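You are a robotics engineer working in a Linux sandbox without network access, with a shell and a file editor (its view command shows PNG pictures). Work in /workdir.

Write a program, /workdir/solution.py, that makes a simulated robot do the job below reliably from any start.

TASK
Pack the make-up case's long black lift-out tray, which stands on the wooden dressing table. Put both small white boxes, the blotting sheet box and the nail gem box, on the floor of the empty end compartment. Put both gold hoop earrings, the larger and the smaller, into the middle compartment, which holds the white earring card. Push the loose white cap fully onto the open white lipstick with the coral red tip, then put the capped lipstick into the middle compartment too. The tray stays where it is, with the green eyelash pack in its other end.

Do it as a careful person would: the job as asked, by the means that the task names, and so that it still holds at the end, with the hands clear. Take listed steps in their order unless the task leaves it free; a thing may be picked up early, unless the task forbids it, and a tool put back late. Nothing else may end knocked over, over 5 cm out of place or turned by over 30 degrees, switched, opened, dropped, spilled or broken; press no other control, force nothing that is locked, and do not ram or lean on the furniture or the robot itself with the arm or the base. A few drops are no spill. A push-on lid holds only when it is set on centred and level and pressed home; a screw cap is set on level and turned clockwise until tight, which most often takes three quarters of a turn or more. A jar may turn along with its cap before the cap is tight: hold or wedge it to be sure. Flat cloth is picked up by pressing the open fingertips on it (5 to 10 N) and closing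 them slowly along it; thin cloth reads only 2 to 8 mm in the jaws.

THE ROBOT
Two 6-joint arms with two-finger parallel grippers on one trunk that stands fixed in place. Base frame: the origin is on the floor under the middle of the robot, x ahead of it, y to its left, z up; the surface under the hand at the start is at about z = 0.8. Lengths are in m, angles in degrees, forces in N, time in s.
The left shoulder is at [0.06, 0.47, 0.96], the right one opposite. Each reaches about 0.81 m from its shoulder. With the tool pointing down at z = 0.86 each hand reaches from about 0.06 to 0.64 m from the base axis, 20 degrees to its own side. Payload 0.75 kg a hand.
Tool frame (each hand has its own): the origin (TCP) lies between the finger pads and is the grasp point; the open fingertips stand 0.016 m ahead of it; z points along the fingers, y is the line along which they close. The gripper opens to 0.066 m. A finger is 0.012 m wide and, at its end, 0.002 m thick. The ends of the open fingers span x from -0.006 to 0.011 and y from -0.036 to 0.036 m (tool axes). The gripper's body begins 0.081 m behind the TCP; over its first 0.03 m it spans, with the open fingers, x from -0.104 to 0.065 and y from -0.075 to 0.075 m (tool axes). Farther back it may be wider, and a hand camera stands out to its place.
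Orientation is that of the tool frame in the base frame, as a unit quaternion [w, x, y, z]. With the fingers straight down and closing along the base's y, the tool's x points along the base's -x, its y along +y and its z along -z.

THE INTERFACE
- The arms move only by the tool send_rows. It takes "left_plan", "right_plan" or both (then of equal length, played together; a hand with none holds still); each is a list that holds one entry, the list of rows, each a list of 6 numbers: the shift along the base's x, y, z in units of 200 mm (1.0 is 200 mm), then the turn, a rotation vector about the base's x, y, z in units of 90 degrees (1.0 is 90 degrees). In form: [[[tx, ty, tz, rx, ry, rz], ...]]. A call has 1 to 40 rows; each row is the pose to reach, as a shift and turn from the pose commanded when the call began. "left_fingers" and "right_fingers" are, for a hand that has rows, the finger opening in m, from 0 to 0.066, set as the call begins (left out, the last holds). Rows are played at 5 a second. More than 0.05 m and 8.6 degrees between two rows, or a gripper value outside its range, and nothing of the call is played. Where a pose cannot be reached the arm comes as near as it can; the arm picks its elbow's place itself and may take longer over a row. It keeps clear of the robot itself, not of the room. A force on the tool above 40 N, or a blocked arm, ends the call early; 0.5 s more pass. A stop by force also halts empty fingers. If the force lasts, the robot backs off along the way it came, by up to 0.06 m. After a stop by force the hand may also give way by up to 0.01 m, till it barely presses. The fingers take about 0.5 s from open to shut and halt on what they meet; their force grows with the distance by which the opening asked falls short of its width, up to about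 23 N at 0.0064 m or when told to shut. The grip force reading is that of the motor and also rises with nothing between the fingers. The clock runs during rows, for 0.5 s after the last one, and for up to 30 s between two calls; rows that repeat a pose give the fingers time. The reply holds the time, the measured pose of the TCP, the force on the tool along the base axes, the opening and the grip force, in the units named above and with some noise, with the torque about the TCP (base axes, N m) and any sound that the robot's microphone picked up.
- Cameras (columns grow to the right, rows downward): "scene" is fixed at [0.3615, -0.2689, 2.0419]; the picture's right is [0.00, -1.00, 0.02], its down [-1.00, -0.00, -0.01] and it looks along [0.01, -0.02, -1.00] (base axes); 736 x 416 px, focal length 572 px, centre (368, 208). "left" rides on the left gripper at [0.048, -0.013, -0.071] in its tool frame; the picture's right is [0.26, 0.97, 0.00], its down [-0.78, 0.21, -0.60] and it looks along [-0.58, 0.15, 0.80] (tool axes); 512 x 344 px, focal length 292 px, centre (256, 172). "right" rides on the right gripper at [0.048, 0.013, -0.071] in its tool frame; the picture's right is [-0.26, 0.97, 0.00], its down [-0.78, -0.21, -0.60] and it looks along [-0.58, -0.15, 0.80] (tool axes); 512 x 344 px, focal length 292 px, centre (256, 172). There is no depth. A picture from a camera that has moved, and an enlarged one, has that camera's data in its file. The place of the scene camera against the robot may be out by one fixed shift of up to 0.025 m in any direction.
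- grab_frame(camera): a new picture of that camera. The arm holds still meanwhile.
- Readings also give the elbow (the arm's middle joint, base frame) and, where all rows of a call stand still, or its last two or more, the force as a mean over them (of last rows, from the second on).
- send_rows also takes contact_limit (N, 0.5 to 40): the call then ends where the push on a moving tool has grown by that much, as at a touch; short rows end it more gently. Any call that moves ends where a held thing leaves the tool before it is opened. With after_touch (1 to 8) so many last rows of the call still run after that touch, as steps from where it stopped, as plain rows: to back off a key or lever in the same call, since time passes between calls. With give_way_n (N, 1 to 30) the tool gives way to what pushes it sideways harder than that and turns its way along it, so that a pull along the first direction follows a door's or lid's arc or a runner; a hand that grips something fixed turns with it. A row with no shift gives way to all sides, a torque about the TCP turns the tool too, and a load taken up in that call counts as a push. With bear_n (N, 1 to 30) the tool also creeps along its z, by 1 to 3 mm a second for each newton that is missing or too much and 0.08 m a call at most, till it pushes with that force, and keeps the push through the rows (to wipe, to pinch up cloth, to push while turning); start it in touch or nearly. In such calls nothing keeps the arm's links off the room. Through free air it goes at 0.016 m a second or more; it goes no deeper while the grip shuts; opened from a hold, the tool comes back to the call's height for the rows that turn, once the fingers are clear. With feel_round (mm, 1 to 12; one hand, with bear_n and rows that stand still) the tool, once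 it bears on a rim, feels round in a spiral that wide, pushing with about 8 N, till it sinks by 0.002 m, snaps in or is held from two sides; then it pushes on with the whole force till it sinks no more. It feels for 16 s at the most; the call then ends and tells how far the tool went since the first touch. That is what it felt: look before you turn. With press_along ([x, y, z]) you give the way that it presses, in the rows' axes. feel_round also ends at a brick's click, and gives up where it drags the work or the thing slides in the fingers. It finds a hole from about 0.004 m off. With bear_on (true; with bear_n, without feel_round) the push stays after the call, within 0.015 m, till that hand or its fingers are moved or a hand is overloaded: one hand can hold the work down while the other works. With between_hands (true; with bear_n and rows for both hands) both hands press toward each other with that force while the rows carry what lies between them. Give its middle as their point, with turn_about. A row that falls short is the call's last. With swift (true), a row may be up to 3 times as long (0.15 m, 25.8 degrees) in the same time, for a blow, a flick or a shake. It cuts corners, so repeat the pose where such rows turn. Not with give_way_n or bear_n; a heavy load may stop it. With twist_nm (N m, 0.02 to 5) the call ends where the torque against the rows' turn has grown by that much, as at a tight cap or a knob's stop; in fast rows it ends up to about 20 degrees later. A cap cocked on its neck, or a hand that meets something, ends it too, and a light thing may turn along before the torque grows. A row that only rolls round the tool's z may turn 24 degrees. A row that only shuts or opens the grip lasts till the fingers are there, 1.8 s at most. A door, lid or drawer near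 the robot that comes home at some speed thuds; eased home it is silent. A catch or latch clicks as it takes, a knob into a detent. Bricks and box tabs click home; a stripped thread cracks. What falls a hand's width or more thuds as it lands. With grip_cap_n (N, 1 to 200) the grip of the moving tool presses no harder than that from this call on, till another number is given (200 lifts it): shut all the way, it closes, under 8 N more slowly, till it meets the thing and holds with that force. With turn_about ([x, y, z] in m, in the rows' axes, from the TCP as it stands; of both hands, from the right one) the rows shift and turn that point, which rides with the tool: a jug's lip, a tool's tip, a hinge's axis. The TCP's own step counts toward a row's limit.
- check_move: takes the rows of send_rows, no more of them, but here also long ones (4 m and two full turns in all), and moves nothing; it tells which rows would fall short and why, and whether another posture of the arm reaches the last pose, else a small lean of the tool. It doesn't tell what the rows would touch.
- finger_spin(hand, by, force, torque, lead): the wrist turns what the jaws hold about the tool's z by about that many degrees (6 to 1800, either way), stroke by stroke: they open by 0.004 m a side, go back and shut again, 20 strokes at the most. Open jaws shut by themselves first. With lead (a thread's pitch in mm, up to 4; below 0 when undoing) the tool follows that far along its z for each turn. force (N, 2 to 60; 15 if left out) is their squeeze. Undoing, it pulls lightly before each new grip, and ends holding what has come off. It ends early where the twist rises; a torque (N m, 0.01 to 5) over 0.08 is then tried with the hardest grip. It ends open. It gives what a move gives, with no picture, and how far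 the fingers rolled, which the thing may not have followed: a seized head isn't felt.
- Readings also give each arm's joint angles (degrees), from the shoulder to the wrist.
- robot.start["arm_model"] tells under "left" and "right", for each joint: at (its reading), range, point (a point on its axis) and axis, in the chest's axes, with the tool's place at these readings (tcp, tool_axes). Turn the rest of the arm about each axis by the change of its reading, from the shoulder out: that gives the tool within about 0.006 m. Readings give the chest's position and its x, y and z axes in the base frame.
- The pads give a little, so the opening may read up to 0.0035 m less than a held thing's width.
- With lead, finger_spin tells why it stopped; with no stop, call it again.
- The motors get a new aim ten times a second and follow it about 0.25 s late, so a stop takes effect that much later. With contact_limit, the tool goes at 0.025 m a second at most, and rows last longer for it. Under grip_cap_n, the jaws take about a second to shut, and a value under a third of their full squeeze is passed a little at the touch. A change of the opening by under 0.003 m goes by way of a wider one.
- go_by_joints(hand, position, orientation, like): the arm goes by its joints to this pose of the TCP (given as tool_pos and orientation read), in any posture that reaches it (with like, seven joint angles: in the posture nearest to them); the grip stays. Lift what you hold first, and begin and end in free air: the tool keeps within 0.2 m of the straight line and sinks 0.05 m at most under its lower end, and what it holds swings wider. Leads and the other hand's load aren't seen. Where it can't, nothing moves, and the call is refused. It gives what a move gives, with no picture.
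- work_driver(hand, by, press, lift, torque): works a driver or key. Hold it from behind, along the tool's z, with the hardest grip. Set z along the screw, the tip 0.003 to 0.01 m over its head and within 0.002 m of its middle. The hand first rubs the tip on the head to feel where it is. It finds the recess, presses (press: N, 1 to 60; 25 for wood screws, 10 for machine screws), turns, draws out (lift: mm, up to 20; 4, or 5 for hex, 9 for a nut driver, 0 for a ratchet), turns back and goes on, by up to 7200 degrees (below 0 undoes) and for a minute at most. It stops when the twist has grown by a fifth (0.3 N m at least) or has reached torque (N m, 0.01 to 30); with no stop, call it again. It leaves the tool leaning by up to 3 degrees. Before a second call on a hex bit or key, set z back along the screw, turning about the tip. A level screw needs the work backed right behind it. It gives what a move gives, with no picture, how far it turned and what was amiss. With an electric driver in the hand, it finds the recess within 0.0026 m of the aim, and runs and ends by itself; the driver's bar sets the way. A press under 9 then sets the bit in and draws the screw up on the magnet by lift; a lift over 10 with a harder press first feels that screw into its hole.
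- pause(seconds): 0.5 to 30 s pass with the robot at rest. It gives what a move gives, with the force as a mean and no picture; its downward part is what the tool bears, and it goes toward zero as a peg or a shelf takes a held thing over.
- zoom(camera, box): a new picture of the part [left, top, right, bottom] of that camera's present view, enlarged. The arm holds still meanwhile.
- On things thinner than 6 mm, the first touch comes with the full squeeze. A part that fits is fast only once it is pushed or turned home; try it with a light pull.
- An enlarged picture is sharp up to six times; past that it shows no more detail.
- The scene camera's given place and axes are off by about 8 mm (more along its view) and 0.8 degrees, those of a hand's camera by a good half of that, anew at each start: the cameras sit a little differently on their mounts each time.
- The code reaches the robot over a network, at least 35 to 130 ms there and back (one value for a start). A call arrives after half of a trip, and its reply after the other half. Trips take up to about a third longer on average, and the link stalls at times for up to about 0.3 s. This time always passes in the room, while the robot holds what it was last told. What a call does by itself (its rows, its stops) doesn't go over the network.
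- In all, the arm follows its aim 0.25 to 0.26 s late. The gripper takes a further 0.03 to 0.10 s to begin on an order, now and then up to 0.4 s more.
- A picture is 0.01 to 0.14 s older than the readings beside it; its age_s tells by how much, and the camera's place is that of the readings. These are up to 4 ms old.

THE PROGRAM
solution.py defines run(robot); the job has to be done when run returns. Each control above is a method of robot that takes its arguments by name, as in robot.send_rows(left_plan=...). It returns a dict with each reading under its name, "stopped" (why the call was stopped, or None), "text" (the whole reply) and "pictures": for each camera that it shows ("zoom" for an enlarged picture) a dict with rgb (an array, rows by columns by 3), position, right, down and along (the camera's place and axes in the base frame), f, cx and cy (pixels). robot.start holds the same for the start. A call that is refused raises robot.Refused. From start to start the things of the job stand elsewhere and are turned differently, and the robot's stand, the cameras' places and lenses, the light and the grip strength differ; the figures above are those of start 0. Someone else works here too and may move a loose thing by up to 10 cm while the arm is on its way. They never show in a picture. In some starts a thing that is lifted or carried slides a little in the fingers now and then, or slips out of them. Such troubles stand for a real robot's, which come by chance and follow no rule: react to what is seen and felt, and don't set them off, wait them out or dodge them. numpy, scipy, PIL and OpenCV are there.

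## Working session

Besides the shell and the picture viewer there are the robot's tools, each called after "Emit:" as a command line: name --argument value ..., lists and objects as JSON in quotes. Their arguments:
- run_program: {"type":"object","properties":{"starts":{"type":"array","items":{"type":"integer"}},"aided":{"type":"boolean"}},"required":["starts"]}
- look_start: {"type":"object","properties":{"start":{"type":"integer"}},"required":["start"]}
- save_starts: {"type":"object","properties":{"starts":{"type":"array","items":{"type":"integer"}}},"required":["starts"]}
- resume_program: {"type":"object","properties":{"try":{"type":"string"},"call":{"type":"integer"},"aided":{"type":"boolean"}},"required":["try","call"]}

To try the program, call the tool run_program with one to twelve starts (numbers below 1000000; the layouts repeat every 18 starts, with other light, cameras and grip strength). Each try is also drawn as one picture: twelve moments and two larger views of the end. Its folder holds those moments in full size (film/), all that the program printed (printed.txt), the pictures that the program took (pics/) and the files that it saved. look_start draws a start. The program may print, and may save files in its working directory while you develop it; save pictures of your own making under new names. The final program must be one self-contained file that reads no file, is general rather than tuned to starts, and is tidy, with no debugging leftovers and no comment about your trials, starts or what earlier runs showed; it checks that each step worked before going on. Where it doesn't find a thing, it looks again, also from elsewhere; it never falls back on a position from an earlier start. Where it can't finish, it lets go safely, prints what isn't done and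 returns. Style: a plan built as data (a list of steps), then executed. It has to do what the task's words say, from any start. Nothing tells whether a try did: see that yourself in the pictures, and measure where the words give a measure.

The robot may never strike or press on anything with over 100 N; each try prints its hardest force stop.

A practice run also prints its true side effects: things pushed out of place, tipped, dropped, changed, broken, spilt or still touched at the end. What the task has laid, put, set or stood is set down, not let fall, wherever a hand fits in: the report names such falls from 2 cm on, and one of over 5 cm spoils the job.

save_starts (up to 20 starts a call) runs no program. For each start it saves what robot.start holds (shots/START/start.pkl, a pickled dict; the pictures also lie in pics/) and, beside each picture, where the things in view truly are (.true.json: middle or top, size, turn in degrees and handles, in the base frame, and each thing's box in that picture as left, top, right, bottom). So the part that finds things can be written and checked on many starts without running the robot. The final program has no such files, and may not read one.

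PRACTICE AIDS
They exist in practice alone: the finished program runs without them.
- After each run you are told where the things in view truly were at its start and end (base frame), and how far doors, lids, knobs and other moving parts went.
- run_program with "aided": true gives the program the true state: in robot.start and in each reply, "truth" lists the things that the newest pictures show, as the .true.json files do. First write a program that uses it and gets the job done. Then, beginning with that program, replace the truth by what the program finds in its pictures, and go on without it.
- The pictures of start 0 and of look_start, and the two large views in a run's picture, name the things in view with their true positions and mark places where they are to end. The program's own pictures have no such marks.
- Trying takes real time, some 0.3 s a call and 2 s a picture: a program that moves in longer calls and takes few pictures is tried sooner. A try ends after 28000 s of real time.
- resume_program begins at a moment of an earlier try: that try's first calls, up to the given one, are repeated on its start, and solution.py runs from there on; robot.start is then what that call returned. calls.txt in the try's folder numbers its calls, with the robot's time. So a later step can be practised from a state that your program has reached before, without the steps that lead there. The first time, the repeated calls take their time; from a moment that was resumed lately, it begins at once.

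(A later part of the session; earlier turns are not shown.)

Emit:
run_program --starts '[29,31,32,33,41,37]' --aided true

```text
start 29: the program ran to its end; ended at 606 s after 381 calls; force stops 0; side effects: hoop was dropped, not set down; hoop was dropped, not set down; hoop earring was let fall 8 cm into its place; hoop earring was let fall 8 cm into its place; picture: runs/020_start29/film.png
truly, at the start (base frame, m): blotting sheet box middle [0.448, 0.368, 0.811], turned -52.0 degrees; lift-out tray card compartment top [0.409, 0.082, 0.803], turned -102.0 degrees; nail gem box middle [0.458, 0.241, 0.811], turned 177.0 degrees; hoop earring middle [0.489, -0.292, 0.802], turned -10.0 degrees; lift-out tray jewellery compartment top [0.385, -0.035, 0.803], turned -102.0 degrees; hoop earring middle [0.591, 0.123, 0.802], turned -165.0 degrees; lipstick middle [0.387, -0.388, 0.833], turned -147.0 degrees; lipstick cap middle [0.32, -0.25, 0.823], turned -90.0 degrees; false eyelash pack middle [0.361, -0.152, 0.812], turned -100.0 degrees; lift-out tray middle [0.385, -0.035, 0.826], turned -102.0 degrees; earring card middle [0.412, -0.041, 0.803], turned -88.0 degrees; make-up case left latch middle [0.582, -0.084, 1.267], turned to -0.0 degrees (shut 0.0, open 120.0); eyeshadow palette lid middle [0.656, -0.142, 1.052], turned to -0.0 degrees (shut 0.0, open 120.0); make-up case plain lid middle [0.722, -0.179, 1.139], turned to -0.0 degrees (shut 0.0, open 92.0); make-up case handle lid middle [0.722, 0.018, 1.14], turned to -0.0 degrees (shut 0.0, open 92.0)
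truly, at the end (base frame, m): blotting sheet box middle [0.391, 0.086, 0.814], turned -101.0 degrees; lift-out tray card compartment top [0.409, 0.082, 0.803], turned -101.0 degrees; nail gem box middle [0.451, 0.072, 0.814], turned 79.0 degrees; hoop earring middle [0.427, -0.075, 0.834], turned 72.0 degrees; lift-out tray jewellery compartment top [0.385, -0.035, 0.803], turned -101.0 degrees; hoop earring middle [0.411, -0.027, 0.805], turned -167.0 degrees; lipstick middle [0.344, -0.053, 0.836], turned -98.0 degrees; lipstick cap middle [0.344, -0.053, 0.853], turned -72.0 degrees; false eyelash pack middle [0.355, -0.148, 0.812], turned -99.0 degrees; lift-out tray middle [0.385, -0.035, 0.826], turned -101.0 degrees; earring card middle [0.414, -0.041, 0.803], turned -88.0 degrees
truly, parts that move: make-up case left latch turns from 0 (shut) to 120 (open) degrees: -0 at the start, -0 to -0 on the way, -0 at the end; eyeshadow palette lid turns from 0 (shut) to 120 (open) degrees: -0 at the start, -0 to -0 on the way, -0 at the end; make-up case plain lid turns from 0 (shut) to 92 (open) degrees: -0 at the start, -0 to -0 on the way, -0 at the end; make-up case handle lid turns from 0 (shut) to 92 (open) degrees: -0 at the start, -0 to -0 on the way, -0 at the end; bronzer compact lid turns from 0 (shut) to 120 (open) degrees: -0 at the start, -0 to -0 on the way, -0 at the end; straightener arm turns from 0 (shut) to 7 (open) degrees: -0 at the start, -0 to -0 on the way, -0 at the end
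While trying to put the first hoop into the middle compartment: the first hoop isn't in the hand.
While trying to put the first hoop into the middle compartment: the first hoop isn't in the hand.
While trying to put the second hoop into the middle compartment: the second hoop isn't in the hand.
While trying to put the second hoop into the middle compartment: the second hoop isn't in the hand.
The tray is packed.

start 31: the program ran to its end; ended at 636 s after 395 calls; force stops 0; side effects: hoop was dropped, not set down; hoop earring was let fall 6 cm into its place; picture: runs/020_start31/film.png
truly, at the start (base frame, m): blotting sheet box middle [0.319, 0.188, 0.811], turned -11.0 degrees; lift-out tray card compartment top [0.35, 0.039, 0.803], turned -91.0 degrees; nail gem box middle [0.427, 0.18, 0.811], turned -178.0 degrees; hoop earring middle [0.614, -0.471, 0.802], turned -24.0 degrees; lift-out tray jewellery compartment top [0.347, -0.08, 0.803], turned -91.0 degrees; hoop earring middle [0.498, 0.017, 0.802], turned -12.0 degrees; lipstick middle [0.35, -0.501, 0.833], turned 129.0 degrees; lift-out tray middle [0.347, -0.08, 0.826], turned -91.0 degrees; earring card middle [0.375, -0.081, 0.803], turned -77.0 degrees; lipstick cap middle [0.32, -0.35, 0.823], turned -90.0 degrees; false eyelash pack middle [0.344, -0.199, 0.812], turned -89.0 degrees; make-up case left latch middle [0.582, -0.184, 1.267], turned to -0.0 degrees (shut 0.0, open 120.0); bronzer compact lid middle [0.59, 0.15, 0.813], turned to -0.0 degrees (shut 0.0, open 120.0); bronzer compact middle [0.59, 0.15, 0.804], turned -90.0 degrees; make-up case plain lid middle [0.722, -0.279, 1.139], turned to -0.0 degrees (shut 0.0, open 92.0); make-up case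 upper plain-side tray middle [0.722, -0.243, 1.045], slid to 0.0 (shut 0.0, open 0.115)
truly, at the end (base frame, m): blotting sheet box middle [0.393, 0.04, 0.814], turned -91.0 degrees; lift-out tray card compartment top [0.35, 0.038, 0.803], turned -91.0 degrees; nail gem box middle [0.329, 0.04, 0.814], turned 89.0 degrees; hoop earring middle [0.371, -0.093, 0.808], turned 13.0 degrees; lift-out tray jewellery compartment top [0.347, -0.081, 0.803], turned -91.0 degrees; hoop earring middle [0.375, -0.069, 0.805], turned -32.0 degrees; lipstick middle [0.317, -0.102, 0.836], turned -173.0 degrees; lipstick cap middle [0.317, -0.102, 0.853], turned -62.0 degrees; false eyelash pack middle [0.343, -0.198, 0.812], turned -89.0 degrees; lift-out tray middle [0.347, -0.081, 0.826], turned -91.0 degrees; earring card middle [0.376, -0.084, 0.803], turned -76.0 degrees
truly, parts that move: make-up case left latch turns from 0 (shut) to 120 (open) degrees: -0 at the start, -0 to -0 on the way, -0 at the end; bronzer compact lid turns from 0 (shut) to 120 (open) degrees: -0 at the start, -0 to -0 on the way, -0 at the end; make-up case plain lid turns from 0 (shut) to 92 (open) degrees: -0 at the start, -0 to -0 on the way, -0 at the end; make-up case upper plain-side tray slides from 0 (shut) to 115 (open) mm: 0 at the start, 0 to 0 on the way, 0 at the end; make-up case handle lid turns from 0 (shut) to 92 (open) degrees: -0 at the start, -0 to -0 on the way, -0 at the end
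While trying to put the first hoop into the middle compartment: the first hoop isn't in the hand.
While trying to put the first hoop into the middle compartment: the first hoop isn't in the hand.
While trying to put the second hoop into the middle compartment: the second hoop isn't in the hand.
While trying to put the second hoop into the middle compartment: the second hoop isn't in the hand.
The tray is packed.

start 32: the program ran to its end; ended at 679 s after 402 calls; force stops 0; side effects: earring card tipped; hoop was dropped, not set down; hoop was dropped, not set down; hoop earring was let fall 6 cm into its place; hoop earring was let fall 7 cm into its place; picture: runs/020_start32/film.png
truly, at the start (base frame, m): blotting sheet box middle [0.343, 0.249, 0.811], turned 16.0 degrees; lift-out tray card compartment top [0.372, 0.075, 0.803], turned -90.0 degrees; nail gem box middle [0.478, 0.302, 0.811], turned -141.0 degrees; hoop earring middle [0.48, -0.321, 0.802], turned -104.0 degrees; lift-out tray jewellery compartment top [0.371, -0.044, 0.803], turned -90.0 degrees; hoop earring middle [0.527, 0.125, 0.802], turned 92.0 degrees; lipstick middle [0.473, -0.265, 0.833], turned -73.0 degrees; lipstick cap middle [0.32, -0.25, 0.823], turned -90.0 degrees; false eyelash pack middle [0.37, -0.163, 0.812], turned -88.0 degrees; lift-out tray middle [0.371, -0.044, 0.826], turned -90.0 degrees; earring card middle [0.399, -0.044, 0.803], turned -76.0 degrees; make-up case left latch middle [0.582, -0.084, 1.267], turned to -0.0 degrees (shut 0.0, open 120.0); eyeshadow palette lid middle [0.656, -0.142, 1.052], turned to -0.0 degrees (shut 0.0, open 120.0); make-up case plain lid middle [0.722, -0.179, 1.139], turned to -0.0 degrees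 (shut 0.0, open 92.0); bronzer compact lid middle [0.59, 0.25, 0.813], turned to -0.0 degrees (shut 0.0, open 120.0); bronzer compact middle [0.59, 0.25, 0.804], turned -90.0 degrees
truly, at the end (base frame, m): blotting sheet box middle [0.414, 0.074, 0.814], turned -90.0 degrees; lift-out tray card compartment top [0.371, 0.075, 0.803], turned -90.0 degrees; nail gem box middle [0.35, 0.077, 0.814], turned 90.0 degrees; hoop earring middle [0.355, -0.026, 0.805], turned -169.0 degrees; lift-out tray jewellery compartment top [0.37, -0.044, 0.803], turned -90.0 degrees; hoop earring middle [0.39, -0.058, 0.816], turned -138.0 degrees; lipstick middle [0.333, -0.066, 0.836], turned 62.0 degrees; lipstick cap middle [0.333, -0.066, 0.853], turned -135.0 degrees; false eyelash pack middle [0.37, -0.163, 0.812], turned -88.0 degrees; earring card middle [0.395, -0.053, 0.844], turned -101.0 degrees; lift-out tray middle [0.37, -0.044, 0.826], turned -90.0 degrees
truly, parts that move: make-up case left latch turns from 0 (shut) to 120 (open) degrees: -0 at the start, -0 to -0 on the way, -0 at the end; eyeshadow palette lid turns from 0 (shut) to 120 (open) degrees: -0 at the start, -0 to -0 on the way, -0 at the end; make-up case plain lid turns from 0 (shut) to 92 (open) degrees: -0 at the start, -0 to -0 on the way, -0 at the end; bronzer compact lid turns from 0 (shut) to 120 (open) degrees: -0 at the start, -0 to -0 on the way, -0 at the end; make-up case handle lid turns from 0 (shut) to 92 (open) degrees: -0 at the start, -0 to -0 on the way, -0 at the end
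While trying to put the first hoop into the middle compartment: the first hoop isn't in the hand.
While trying to put the first hoop into the middle compartment: the first hoop isn't in the hand.
While trying to put the second hoop into the middle compartment: the second hoop isn't in the hand.
While trying to put the second hoop into the middle compartment: the second hoop isn't in the hand.
The tray is packed.

start 33: the program ran to its end; ended at 1351 s after 635 calls; force stops 0; side effects: hoop on the floor; picture: runs/020_start33/film.png
truly, at the start (base frame, m): blotting sheet box middle [0.259, 0.327, 0.811], turned -45.0 degrees; lift-out tray card compartment top [0.346, 0.155, 0.803], turned -103.0 degrees; nail gem box middle [0.419, 0.297, 0.811], turned -25.0 degrees; hoop earring middle [0.548, -0.359, 0.802], turned 146.0 degrees; lift-out tray jewellery compartment top [0.319, 0.039, 0.803], turned -103.0 degrees; hoop earring middle [0.564, 0.066, 0.802], turned -104.0 degrees; lipstick middle [0.326, -0.383, 0.833], turned 1.0 degrees; lift-out tray middle [0.319, 0.039, 0.826], turned -103.0 degrees; earring card middle [0.346, 0.033, 0.803], turned -89.0 degrees; make-up case upper plain-side tray middle [0.672, -0.193, 1.045], slid to 0.0 (shut 0.0, open 0.115); make-up case plain lid middle [0.672, -0.229, 1.139], turned to -0.0 degrees (shut 0.0, open 92.0); lipstick cap middle [0.27, -0.3, 0.823], turned -90.0 degrees; false eyelash pack middle [0.292, -0.077, 0.812], turned -101.0 degrees; make-up case left latch middle [0.532, -0.134, 1.267], turned to -0.0 degrees (shut 0.0, open 120.0); bronzer compact lid middle [0.54, 0.2, 0.813], turned to -0.0 degrees (shut 0.0, open 120.0); bronzer compact middle [0.54, 0.2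, 0.804], turned -90.0 degrees
truly, at the end (base frame, m): blotting sheet box middle [0.368, 0.146, 0.814], turned 77.0 degrees; lift-out tray card compartment top [0.35, 0.152, 0.803], turned -103.0 degrees; nail gem box middle [0.309, 0.162, 0.814], turned -102.0 degrees; hoop earring middle [0.346, 0.049, 0.805], turned 162.0 degrees; lift-out tray jewellery compartment top [0.323, 0.036, 0.803], turned -103.0 degrees; lipstick middle [0.326, -0.383, 0.833], turned 1.0 degrees; lipstick cap middle [0.27, -0.3, 0.823], turned -90.0 degrees; false eyelash pack middle [0.296, -0.08, 0.812], turned -101.0 degrees; lift-out tray middle [0.323, 0.036, 0.826], turned -103.0 degrees; earring card middle [0.352, 0.03, 0.803], turned -89.0 degrees
truly, parts that move: make-up case upper plain-side tray slides from 0 (shut) to 115 (open) mm: 0 at the start, 0 to 0 on the way, 0 at the end; make-up case plain lid turns from 0 (shut) to 92 (open) degrees: -0 at the start, -0 to -0 on the way, -0 at the end; make-up case left latch turns from 0 (shut) to 120 (open) degrees: -0 at the start, -0 to -0 on the way, -0 at the end; bronzer compact lid turns from 0 (shut) to 120 (open) degrees: -0 at the start, -0 to -0 on the way, -0 at the end; make-up case handle lid turns from 0 (shut) to 92 (open) degrees: -0 at the start, -0 to -0 on the way, -0 at the end; straightener arm turns from 0 (shut) to 7 (open) degrees: -0 at the start, -0 to -0 on the way, -0 at the end; straightener switch slides from 0 (shut) to 10 (open) mm: 0 at the start, 0 to 0 on the way, 0 at the end
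While trying to push the first box aside: the first box isn't seen where it was.
While trying to put the first hoop into the middle compartment: the first hoop isn't in the hand.
While trying to put the first hoop into the middle compartment: the fingers missed the first hoop.
While trying to put the first hoop into the middle compartment: the first hoop isn't in the hand.
While trying to put the second hoop into the middle compartment: the second hoop isn't in the hand.
While trying to put the second hoop into the middle compartment: the second hoop can't be found.
While trying to put the second hoop into the middle compartment: the second hoop can't be found.
While trying to put the second hoop into the middle compartment: the second hoop can't be found.
While trying to put the second hoop into the middle compartment: the second hoop can't be found.
Not done: put the second hoop into the middle compartment; push the cap onto the lipstick; put the capped lipstick into the middle compartment

start 41: the program ran to its end; ended at 649 s after 401 calls; force stops 0; side effects: none; picture: runs/020_start41/film.png
truly, at the start (base frame, m): blotting sheet box middle [0.306, 0.246, 0.811], turned 115.0 degrees; lift-out tray card compartment top [0.35, 0.019, 0.803], turned -90.0 degrees; nail gem box middle [0.388, 0.141, 0.811], turned 106.0 degrees; hoop earring middle [0.443, -0.516, 0.802], turned -104.0 degrees; lift-out tray jewellery compartment top [0.35, -0.1, 0.803], turned -90.0 degrees; hoop earring middle [0.477, 0.06, 0.802], turned 86.0 degrees; lipstick middle [0.298, -0.389, 0.833], turned 104.0 degrees; make-up case plain lid middle [0.672, -0.279, 1.139], turned to -0.0 degrees (shut 0.0, open 92.0); lift-out tray middle [0.35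, -0.1, 0.826], turned -90.0 degrees; lipstick cap middle [0.27, -0.35, 0.823], turned -90.0 degrees; make-up case left latch middle [0.532, -0.184, 1.267], turned to -0.0 degrees (shut 0.0, open 120.0); earring card middle [0.378, -0.1, 0.803], turned -76.0 degrees; false eyelash pack middle [0.35, -0.219, 0.812], turned -88.0 degrees; make-up case middle [0.672, -0.182, 0.965], turned 0.0 degrees; bronzer compact lid middle [0.54, 0.15, 0.813], turned to -0.0 degrees (shut 0.0, open 120.0); bronzer compact middle [0.54, 0.15, 0.804], turned -90.0 degrees
truly, at the end (base frame, m): blotting sheet box middle [0.389, 0.013, 0.814], turned 91.0 degrees; lift-out tray card compartment top [0.347, 0.014, 0.803], turned -89.0 degrees; nail gem box middle [0.328, 0.016, 0.814], turned 91.0 degrees; hoop earring middle [0.373, -0.091, 0.805], turned -89.0 degrees; lift-out tray jewellery compartment top [0.35, -0.105, 0.803], turned -89.0 degrees; hoop earring middle [0.37, -0.109, 0.808], turned 74.0 degrees; lipstick middle [0.312, -0.124, 0.836], turned 148.0 degrees; lipstick cap middle [0.312, -0.124, 0.853], turned -62.0 degrees; false eyelash pack middle [0.348, -0.224, 0.812], turned -87.0 degrees; lift-out tray middle [0.35, -0.105, 0.826], turned -89.0 degrees; earring card middle [0.378, -0.104, 0.803], turned -75.0 degrees
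truly, parts that move: make-up case plain lid turns from 0 (shut) to 92 (open) degrees: -0 at the start, -0 to -0 on the way, -0 at the end; make-up case left latch turns from 0 (shut) to 120 (open) degrees: -0 at the start, -0 to -0 on the way, -0 at the end; bronzer compact lid turns from 0 (shut) to 120 (open) degrees: -0 at the start, -0 to -0 on the way, -0 at the end; make-up case handle lid turns from 0 (shut) to 92 (open) degrees: -0 at the start, -0 to -0 on the way, -0 at the end; make-up case handle turns from 0 (shut) to 88 (open) degrees: 0 at the start, 0 to 0 on the way, 0 at the end
While trying to put the first hoop into the middle compartment: the first hoop isn't in the hand.
While trying to put the first hoop into the middle compartment: the first hoop isn't in the hand.
While trying to put the second hoop into the middle compartment: the second hoop isn't in the hand.
While trying to put the second hoop into the middle compartment: the second hoop isn't in the hand.
The tray is packed.

start 37: the program ran to its end; ended at 667 s after 398 calls; force stops 0; side effects: none; picture: runs/020_start37/film.png
truly, at the start (base frame, m): blotting sheet box middle [0.309, 0.293, 0.811], turned 160.0 degrees; lift-out tray card compartment top [0.354, 0.143, 0.803], turned -99.0 degrees; nail gem box middle [0.427, 0.452, 0.811], turned 64.0 degrees; hoop earring middle [0.499, -0.341, 0.802], turned -79.0 degrees; lift-out tray jewellery compartment top [0.335, 0.025, 0.803], turned -99.0 degrees; hoop earring middle [0.526, 0.204, 0.802], turned -97.0 degrees; lipstick middle [0.33, -0.276, 0.833], turned -17.0 degrees; false eyelash pack middle [0.316, -0.093, 0.812], turned -97.0 degrees; lift-out tray middle [0.335, 0.025,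 0.826], turned -99.0 degrees; earring card middle [0.363, 0.021, 0.803], turned -85.0 degrees; make-up case left latch middle [0.532, -0.034, 1.267], turned to -0.0 degrees (shut 0.0, open 120.0); make-up case plain lid middle [0.672, -0.129, 1.139], turned to -0.0 degrees (shut 0.0, open 92.0); make-up case handle lid middle [0.672, 0.068, 1.14], turned to -0.0 degrees (shut 0.0, open 92.0); bronzer compact lid middle [0.54, 0.3, 0.813], turned to -0.0 degrees (shut 0.0, open 120.0); bronzer compact middle [0.54, 0.3, 0.804], turned -90.0 degrees; make-up case middle [0.672, -0.032, 0.965], turned 0.0 degrees
truly, at the end (base frame, m): blotting sheet box middle [0.397, 0.138, 0.814], turned 81.0 degrees; lift-out tray card compartment top [0.355, 0.145, 0.803], turned -99.0 degrees; nail gem box middle [0.338, 0.153, 0.814], turned -99.0 degrees; hoop earring middle [0.352, 0.014, 0.805], turned 154.0 degrees; lift-out tray jewellery compartment top [0.337, 0.028, 0.803], turned -99.0 degrees; hoop earring middle [0.355, 0.034, 0.808], turned -110.0 degrees; lipstick middle [0.295, 0.009, 0.836], turned 20.0 degrees; lipstick cap middle [0.295, 0.009, 0.853], turned -67.0 degrees; false eyelash pack middle [0.317, -0.09, 0.812], turned -98.0 degrees; lift-out tray middle [0.337, 0.028, 0.826], turned -99.0 degrees; earring card middle [0.364, 0.024, 0.803], turned -84.0 degrees
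truly, parts that move: make-up case left latch turns from 0 (shut) to 120 (open) degrees: -0 at the start, -0 to -0 on the way, -0 at the end; make-up case plain lid turns from 0 (shut) to 92 (open) degrees: -0 at the start, -0 to -0 on the way, -0 at the end; make-up case handle lid turns from 0 (shut) to 92 (open) degrees: -0 at the start, -0 to -0 on the way, -0 at the end; bronzer compact lid turns from 0 (shut) to 120 (open) degrees: -0 at the start, -0 to -0 on the way, -0 at the end; straightener arm turns from 0 (shut) to 7 (open) degrees: -0 at the start, -0 to -0 on the way, -0 at the end
While trying to put the first hoop into the middle compartment: the first hoop isn't seen where it was.
While trying to put the first hoop into the middle compartment: the first hoop isn't in the hand.
While trying to put the first hoop into the middle compartment: the first hoop isn't in the hand.
While trying to put the second hoop into the middle compartment: the second hoop isn't in the hand.
While trying to put the second hoop into the middle compartment: the second hoop isn't in the hand.
The tray is packed.
```

```bash
cd /workdir/runs; awk '/STEP put the first hoop/{f=1} /STEP push the cap/{if(f&&c++>0)exit} f' 020_start29/debug.txt | grep -v "  in \(first\|second\) box\|obs .* box\|search \(first\|second\) box\|sightings .* box\|=== done\|STEP p.* box" | cut -c1-210 | head -170
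```

```text
[129 204] === STEP put the first hoop into the middle compartment
[129 204] search first hoop
[131 206]   sightings first hoop left [('0.93/1.00', 590.0, 120.0, 796.0)]
[131 206]   obs left first hoop OK 0.92/1.00 moved [-1.4  2.  -0. ] at [588.6 122.5 800. ] err [-2.4 -0.5 -1.3] tyaw -165 yaw 0 ttilt 0 lean 0
[131 206]   in first hoop False [-196.3  169.4    0. ] 101.5
[131 206]   in first hoop False [-196.3  169.4    0. ] 101.5
[131 206]   in second hoop False [229.5 152.    0. ] 101.5
[131 206] put_in_tray first hoop  
[131 206]   choose first hoop ('left', 'lean 20', array([-30.88,  63.63,  43.93,   0.38,  52.45,  -1.05]))
[131 206] pick_up first hoop 
[133 210]   obs left first hoop OK 1.23/0.22 moved [-0.3  0.2  0. ] at [588.2 122.7 800. ] err [-2.8 -0.3 -1.3] tyaw -165 yaw 0 ttilt 0 lean 0
[134 212]     fingers 0.022 -> 0.0219 0.0 z 897.0
[136 213]   obs left first hoop OK 1.10/0.47 moved [ 0.3 -0.  -0. ] at [588.5 122.6 800. ] err [-2.5 -0.4 -1.3] tyaw -165 yaw 0 ttilt 0 lean 0
[140 219]     lower [-1.9 -1.   3.3] [-0.3  0.3  0.4] z 801.1 F [-12.1, 6.1, 9.9]
[141 220]     fingers 0 -> 0.003 33.2 z 801.4
[142 222]   hold first hoop 0.0027 err [-1.5 -2.  -2.1] tyaw -166 yaw -30 ttilt 4 tilt 4 vs 0
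[144 227]     fingers 0.02 -> 0.0195 0.0 z 900.2
[145 228]     fingers 0 -> 0.0 26.1 z 900.3
[145 228] INJECT [-28.7 -20.6  60. ]
[145 228]   hold first hoop 0.0 err [-2.5  0.5 94.6] tyaw 151 yaw -71 ttilt 1 tilt 1 vs 0
[145 228] TROUBLE in put_in_tray the first hoop isn't in the hand
[145 228] PRINT While trying to put the first hoop into the middle compartment: the first hoop isn't in the hand.
[145 228] recover
[146 229]     fingers 0.066 -> 0.066 0.1 z 900.4
[152 236] === STEP put the first hoop into the middle compartment
[152 236] search first hoop
[152 236] search_tumbled first hoop
[160 251]   obs left first hoop OK 1.24/0.72 moved [-1.3 -0.3 -1.2] at [372.1  -5.  803.9] err [-2.9 -1.  -0.5] tyaw 151 yaw 45 ttilt 1 lean 2
[160 251]   obs right first hoop OK 1.24/0.84 moved [0.6 0.3 0.1] at [372.2  -4.4 804.1] err [-2.8 -0.4 -0.3] tyaw 151 yaw 45 ttilt 1 lean 1
[160 251]   obs left first hoop OK 1.19/0.90 moved [ 0.3 -0.1 -0. ] at [372.5  -4.3 804. ] err [-2.5 -0.3 -0.3] tyaw 151 yaw 45 ttilt 1 lean 0
[160 251]   in first hoop False [-29.1 -17.1   4. ] 146.6
[160 251]   in first hoop False [-29.1 -17.1   4. ] 146.6
[160 251]   in second hoop False [229.4 152.1   0. ] 101.5
[160 251] put_in_tray first hoop  
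[160 251]   choose first hoop ('right', 'lean 0', array([53.53, 59.99, 48.07, -0.36, 71.64, 23.6 ]))
[160 251] pick_up first hoop 
[163 265]   obs right first hoop OK 1.27/0.73 moved [0.1 0.1 0.1] at [372.6  -4.1 804.1] err [-2.4 -0.1 -0.2] tyaw 151 yaw 45 ttilt 1 lean 0
[164 266]     fingers 0.022 -> 0.0222 0.1 z 897.4
[166 268]   obs right first hoop OK 1.19/0.76 moved [ 0.1 -0.1 -0.3] at [372.8  -4.2 803.8] err [-2.2 -0.2 -0.5] tyaw 151 yaw 45 ttilt 1 lean 0
[170 272]     lower [ 2.4 -1.1  3.6] [ 0.  -0.5  0.1] z 803.4 F [-0.8, -2.6, 8.4]
[171 273]     fingers 0 -> 0.0042 33.2 z 803.5
[172 276]   hold first hoop 0.0042 err [-3.1  0.1 -0.4] tyaw 150 yaw 30 ttilt 0 tilt 0 vs 1
[174 278]     fingers 0.02 -> 0.0201 0.1 z 898.0
[175 279]     fingers 0 -> 0.0 25.2 z 898.1
[175 279] INJECT [104.1  13.3  60. ]
[175 279]   hold first hoop 0.0 err [-3.8 -0.2 78.3] tyaw 167 yaw 49 ttilt 10 tilt 10 vs 1
[175 279] TROUBLE in put_in_tray the first hoop isn't in the hand
[175 279] PRINT While trying to put the first hoop into the middle compartment: the first hoop isn't in the hand.
[175 279] recover
[176 281]     fingers 0.066 -> 0.066 0.1 z 898.2
[183 290] === STEP put the first hoop into the middle compartment
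[183 290] search first hoop
[183 290] search_tumbled first hoop
[192 306]   obs right first hoop OK 1.22/1.00 moved [ 0.4  0.1 -0.9] at [ 377.7 -139.9  816.4] err [-1.2  0.2 -4. ] tyaw 167 yaw 129 ttilt 10 lean 10
[192 306]   obs left first hoop OK 1.07/1.00 moved [0.1 0.8 1.1] at [ 377.2 -140.2  817.6] err [-1.7 -0.2 -2.8] tyaw 167 yaw 129 ttilt 10 lean 9
[192 306]   obs right first hoop OK 1.06/1.00 moved [0.1 0.  0. ] at [ 377.1 -140.1  817.6] err [-1.8 -0.1 -2.8] tyaw 167 yaw 129 ttilt 10 lean 10
[192 306]   in first hoop False [103.2  14.5  17.6] -129.5
[192 306]   in first hoop False [103.2  14.5  17.6] -129.5
[192 306]   in second hoop False [229.5 152.2   0. ] 101.5
[192 306] put_in_tray first hoop  
[192 306]   choose first hoop ('right', 'lean 5', array([ 47.33,  42.56,  77.42,   5.14,  64.69, -23.91]))
[192 306] pick_up first hoop 
[194 319]   obs right first hoop OK 1.07/1.00 moved [0.4 0.1 0.3] at [ 376.8 -140.   817.9] err [-2.1  0.1 -2.4] tyaw 167 yaw 129 ttilt 10 lean 10
[195 320]     fingers 0.022 -> 0.0216 0.0 z 917.4
[197 322]   obs right first hoop OK 1.11/0.78 moved [ 0.1 -0.1 -0. ] at [ 376.8 -139.8  817.9] err [-2.1  0.2 -2.4] tyaw 167 yaw 129 ttilt 10 lean 10
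[201 327]     lower [0.7 0.4 3.9] [ 0.2 -0.2 -0.3] z 821.1 F [-0.3, 0.4, 10.3]
[202 328]     fingers 0 -> 0.0033 33.3 z 820.3
[203 330]   hold first hoop 0.0033 err [-2.  -1.6 -2.4] tyaw 169 yaw 69 ttilt 9 tilt 9 vs 10
[204 331]   hold first hoop 0.0033 err [-1.9 -0.7 -2.7] tyaw 165 yaw 64 ttilt 3 tilt 3 vs 0
[205 333]     settle [-0.1 -0.  -0.9] [-0.2 -0.2 -0.2] z 867.0 F [1.4, 0.0, 5.1]
[211 340]     lower [-0.1 -0.2  0.5] [-0.   0.1 -0.1] z 807.4 F [3.3, 2.8, 5.2]
[211 340]   hold first hoop 0.0033 err [-2.4 -1.  -2.9] tyaw 164 yaw 63 ttilt 3 tilt 3 vs 0
[211 340] let_go right
[212 341]     fingers 0.014 -> 0.0144 0.0 z 807.2
[214 345]     fingers 0.066 -> 0.066 0.1 z 904.7
[214 345] search first hoop
[216 346]   sightings first hoop right [('1.20/1.00', 405.0, -51.0, 801.0)]
[216 346]   obs right first hoop OK 1.20/1.00 moved [-0.8 -0.6 -0. ] at [404.5 -51.7 803. ] err [-2.5  0.3 -1.3] tyaw 164 yaw 0 ttilt 0 lean 0
[216 346]   in first hoop True [11.  23.6  3. ] 101.5
[216 346] === STEP put the second hoop into the middle compartment
[216 346] search second hoop
[218 349]   sightings second hoop right [('1.08/1.00', 485.0, -292.0, 803.0)]
[218 349]   obs right second hoop OK 1.08/1.00 moved [ 1.3 -0.2  0. ] at [ 486.4 -292.1  800. ] err [-2.6 -0.1 -1.3] tyaw -10 yaw 0 ttilt 0 lean 0
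[218 349]   in second hoop False [230.1 152.    0. ] 101.5
[218 349]   in first hoop True [11.  23.6  3. ] 101.5
[218 349]   in second hoop False [230.1 152.    0. ] 101.5
[218 349] put_in_tray second hoop  
[218 349]   choose second hoop ('right', 'lean 0', array([ 24.38,  39.89,  86.7 ,   0.  ,  53.41, -65.62]))
[218 349] pick_up second hoop 
[220 354]   obs right second hoop OK 0.84/1.00 moved [0.1 0.2 0. ] at [ 486.4 -292.   800. ] err [-2.6  0.  -1.3] tyaw -10 yaw 0 ttilt 0 lean 0
[221 355]     fingers 0.022 -> 0.0219 0.0 z 896.3
[223 357]   obs right second hoop OK 0.92/0.80 moved [-0.1  0.1  0.1] at [ 486.3 -291.9  800. ] err [-2.7  0.1 -1.3] tyaw -10 yaw 0 ttilt 0 lean 0
[227 362]     lower [1.4 0.3 3. ] [-0.3 -0.4  0.4] z 799.0 F [0.8, -1.3, 12.9]
[228 363]     fingers 0 -> 0.003 32.9 z 799.3
[229 365]   hold second hoop 0.003 err [-1.8  0.4 -1.7] tyaw -13 yaw 90 ttilt 1 tilt 1 vs 0
[231 369]     fingers 0.02 -> 0.0201 0.0 z 897.5
[232 370]     fingers 0 -> 0.0 25.5 z 897.5
[232 370] INJECT [106.5  30.5  60. ]
[232 370]   hold second hoop 0.0 err [-3.1  0.3 78.9] tyaw -40 yaw 64 ttilt 9 tilt 9 vs 0
[232 370] TROUBLE in put_in_tray the second hoop isn't in the hand
[232 370] PRINT While trying to put the second hoop into the middle compartment: the second hoop isn't in the hand.
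[232 370] recover
[233 372]     fingers 0.066 -> 0.066 0.0 z 897.5
[240 382] === STEP put the first hoop into the middle compartment
[240 382] search first hoop
[243 388]   sightings first hoop right [('1.21/1.00', 405.0, -52.0, 800.0)]
[243 388]   obs right first hoop OK 1.21/1.00 moved [-0.9 -0.6 -0. ] at [404.5 -52.3 803. ] err [-2.5 -0.3 -1.3] tyaw 164 yaw 0 ttilt 0 lean 0
[243 388]   in first hoop True [11.5 23.8  3. ] 101.6
[243 388] === STEP put the second hoop into the middle compartment
[243 388] search second hoop
[243 388] search_tumbled second hoop
[251 400]   obs right second hoop OK 1.19/1.00 moved [-0.6  1.4  1.5] at [ 390.1 -144.6  818. ] err [-2.8 -0.6 -1.4] tyaw -40 yaw 83 ttilt 9 lean 9
[251 400]   obs left second hoop OK 1.09/1.00 moved [ 0.4 -0.3 -0.4] at [ 390.3 -144.3  817.5] err [-2.6 -0.3 -1.9] tyaw -40 yaw 83 ttilt 9 lean 9
[251 400]   obs right second hoop OK 1.19/1.00 moved [-0.1  0.1  0.2] at [ 390.3 -144.3  817.7] err [-2.6 -0.3 -1.7] tyaw -40 yaw 83 ttilt 9 lean 9
[251 400]   in second hoop False [104.5  28.4  17.7] -175.5
[251 400]   in first hoop True [11.5 23.8  3. ] 101.6
[251 400]   in second hoop False [104.5  28.4  17.7] -175.5
[251 400] put_in_tray second hoop  
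[251 400]   choose second hoop ('right', 'lean 5', array([ 44.84,  43.13,  76.32,   7.81,  62.83, -11.38]))
[251 400] pick_up second hoop 
[253 409]   obs right second hoop OK 1.20/1.00 moved [0.2 0.2 0.4] at [ 390.3 -144.1  818.1] err [-2.6 -0.1 -1.3] tyaw -40 yaw 83 ttilt 9 lean 10
[254 410]     fingers 0.022 -> 0.0222 0.0 z 917.0
[256 412]   obs right second hoop OK 1.27/0.78 moved [0.  0.2 0.2] at [ 390.1 -144.1  818.3] err [-2.8 -0.1 -1.1] tyaw -40 yaw 83 ttilt 9 lean 9
[260 417]     lower [1.1 0.8 3.2] [-0.  -0.4  0.2] z 821.4 F [3.6, 1.2, 9.4]
[261 418]     fingers 0 -> 0.0039 33.0 z 821.0
[262 420]   hold second hoop 0.0039 err [-2.1  0.2 -2.6] tyaw -44 yaw 53 ttilt 5 tilt 5 vs 10
[264 423]     fingers 0.02 -> 0.0198 0.1 z 898.1
[265 424]     fingers 0 -> 0.0 25.8 z 898.0
[265 424] INJECT [41.5 45.1 60. ]
[265 424]   hold second hoop 0.0 err [  6.4 -17.8  91.1] tyaw -53 yaw 49 ttilt 7 tilt 7 vs 0
[265 424] TROUBLE in put_in_tray the second hoop isn't in the hand
[265 424] PRINT While trying to put the second hoop into the middle compartment: the second hoop isn't in the hand.
[265 424] recover
[266 426]     fingers 0.066 -> 0.066 0.0 z 898.0
[273 436] === STEP put the first hoop into the middle compartment
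[273 436] search first hoop
[276 443]   sightings first hoop right [('1.12/0.88', 411.0, -66.0, 808.0), ('1.11/1.00', 406.0, -51.0, 801.0)]
[276 443]   obs right first hoop OK 1.12/1.00 moved [-0.8 -0.6 -0. ] at [404.9 -51.8 803. ] err [-2.1  0.2 -1.3] tyaw 164 yaw 0 ttilt 0 lean 0
[276 443]   in first hoop True [11. 24.  3.] 101.6
[276 443] === STEP put the second hoop into the middle compartment
[276 443] search second hoop
[276 443] search_tumbled second hoop
[284 456]   obs right second hoop OK 1.14/1.00 moved [-14.9  -2.1  -1.1] at [403.9 -53.5 806.4] err [-3.1 -1.5  2.1] tyaw 164 yaw -68 ttilt 0 lean 2
[284 456]   obs left second hoop OK 1.14/1.00 moved [-0.5  1.2 -2.6] at [404.8 -52.6 803.9] err [-2.2 -0.6 -0.5] tyaw 164 yaw -68 ttilt 0 lean 1
[284 456]   obs right second hoop OK 1.16/1.00 moved [ 0.3  0.1 -0.8] at [405.  -52.8 803.2] err [-2.  -0.8 -1.2] tyaw 164 yaw -68 ttilt 0 lean 1
[284 456]   in second hoop False [11.6 24.   3.2] 33.3
[284 456]   in first hoop True [11. 24.  3.] 101.6
[284 456]   in second hoop False [11.6 24.   3.2] 33.3
[284 456] put_in_tray second hoop  
[284 456]   choose second hoop ('right', 'lean 0', array([53.19, 58.2 , 51.67,  0.55, 69.66,  1.32]))
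[284 456] pick_up second hoop 
[286 469]   obs right second hoop OK 1.19/1.00 moved [-0.3  0.2 -0.3] at [405.1 -52.5 802.9] err [-1.9 -0.5 -1.5] tyaw 164 yaw -68 ttilt 0 lean 0
[287 470]     fingers 0.022 -> 0.0216 0.2 z 898.4
[289 472]   obs right second hoop OK 1.20/0.79 moved [-0.1  0.2  0. ] at [405.3 -52.3 802.8] err [-1.7 -0.3 -1.5] tyaw 164 yaw -68 ttilt 0 lean 0
[293 477]     lower [-0.1  1.6  4.7] [ 0.3 -0.2 -0.3] z 803.6 F [4.0, 8.6, 11.4]
[294 478]     fingers 0 -> 0.0039 32.8 z 803.6
[295 480]   hold second hoop 0.0039 err [-1.5 -1.4 -1.5] tyaw 165 yaw 51 ttilt 0 tilt 0 vs 0
[296 482]   hold second hoop 0.0039 err [-1.4 -0.6 -1.9] tyaw -168 yaw 78 ttilt 0 tilt 0 vs 1
[297 483]     settle [ 0.3  0.3 -0.3] [-0.2 -0.1  0.2] z 868.5 F [2.9, 4.0, 5.0]
[303 491]     lower [-0.   1.5  2.5] [0.2 0.2 0. ] z 810.3 F [-13.1, -17.4, 1.3]
[303 491]   hold second hoop 0.0039 err [-1.2 -1.  -2. ] tyaw -167 yaw 78 ttilt 0 tilt 0 vs 0
[303 491] let_go right
[304 492]     fingers 0.014 -> 0.0138 0.0 z 810.3
[306 495]     fingers 0.066 -> 0.0657 0.0 z 908.9
[306 495] search second hoop
[308 496]   sightings second hoop right [('1.25/1.00', 410.0, -27.0, 802.0), ('0.29/0.94', 419.0, -65.0, 805.0)]
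[308 496]   obs right second hoop OK 1.26/1.00 moved [-0.2 -0.4 -0. ] at [409.6 -27.4 803. ] err [-1.4 -0.4 -1.3] tyaw -167 yaw -0 ttilt 0 lean 0
[308 496]   in second hoop True [-14.1  23.4   3. ] 101.6
[308 496] === STEP push the cap onto the lipstick
[308 496] search lipstick
```

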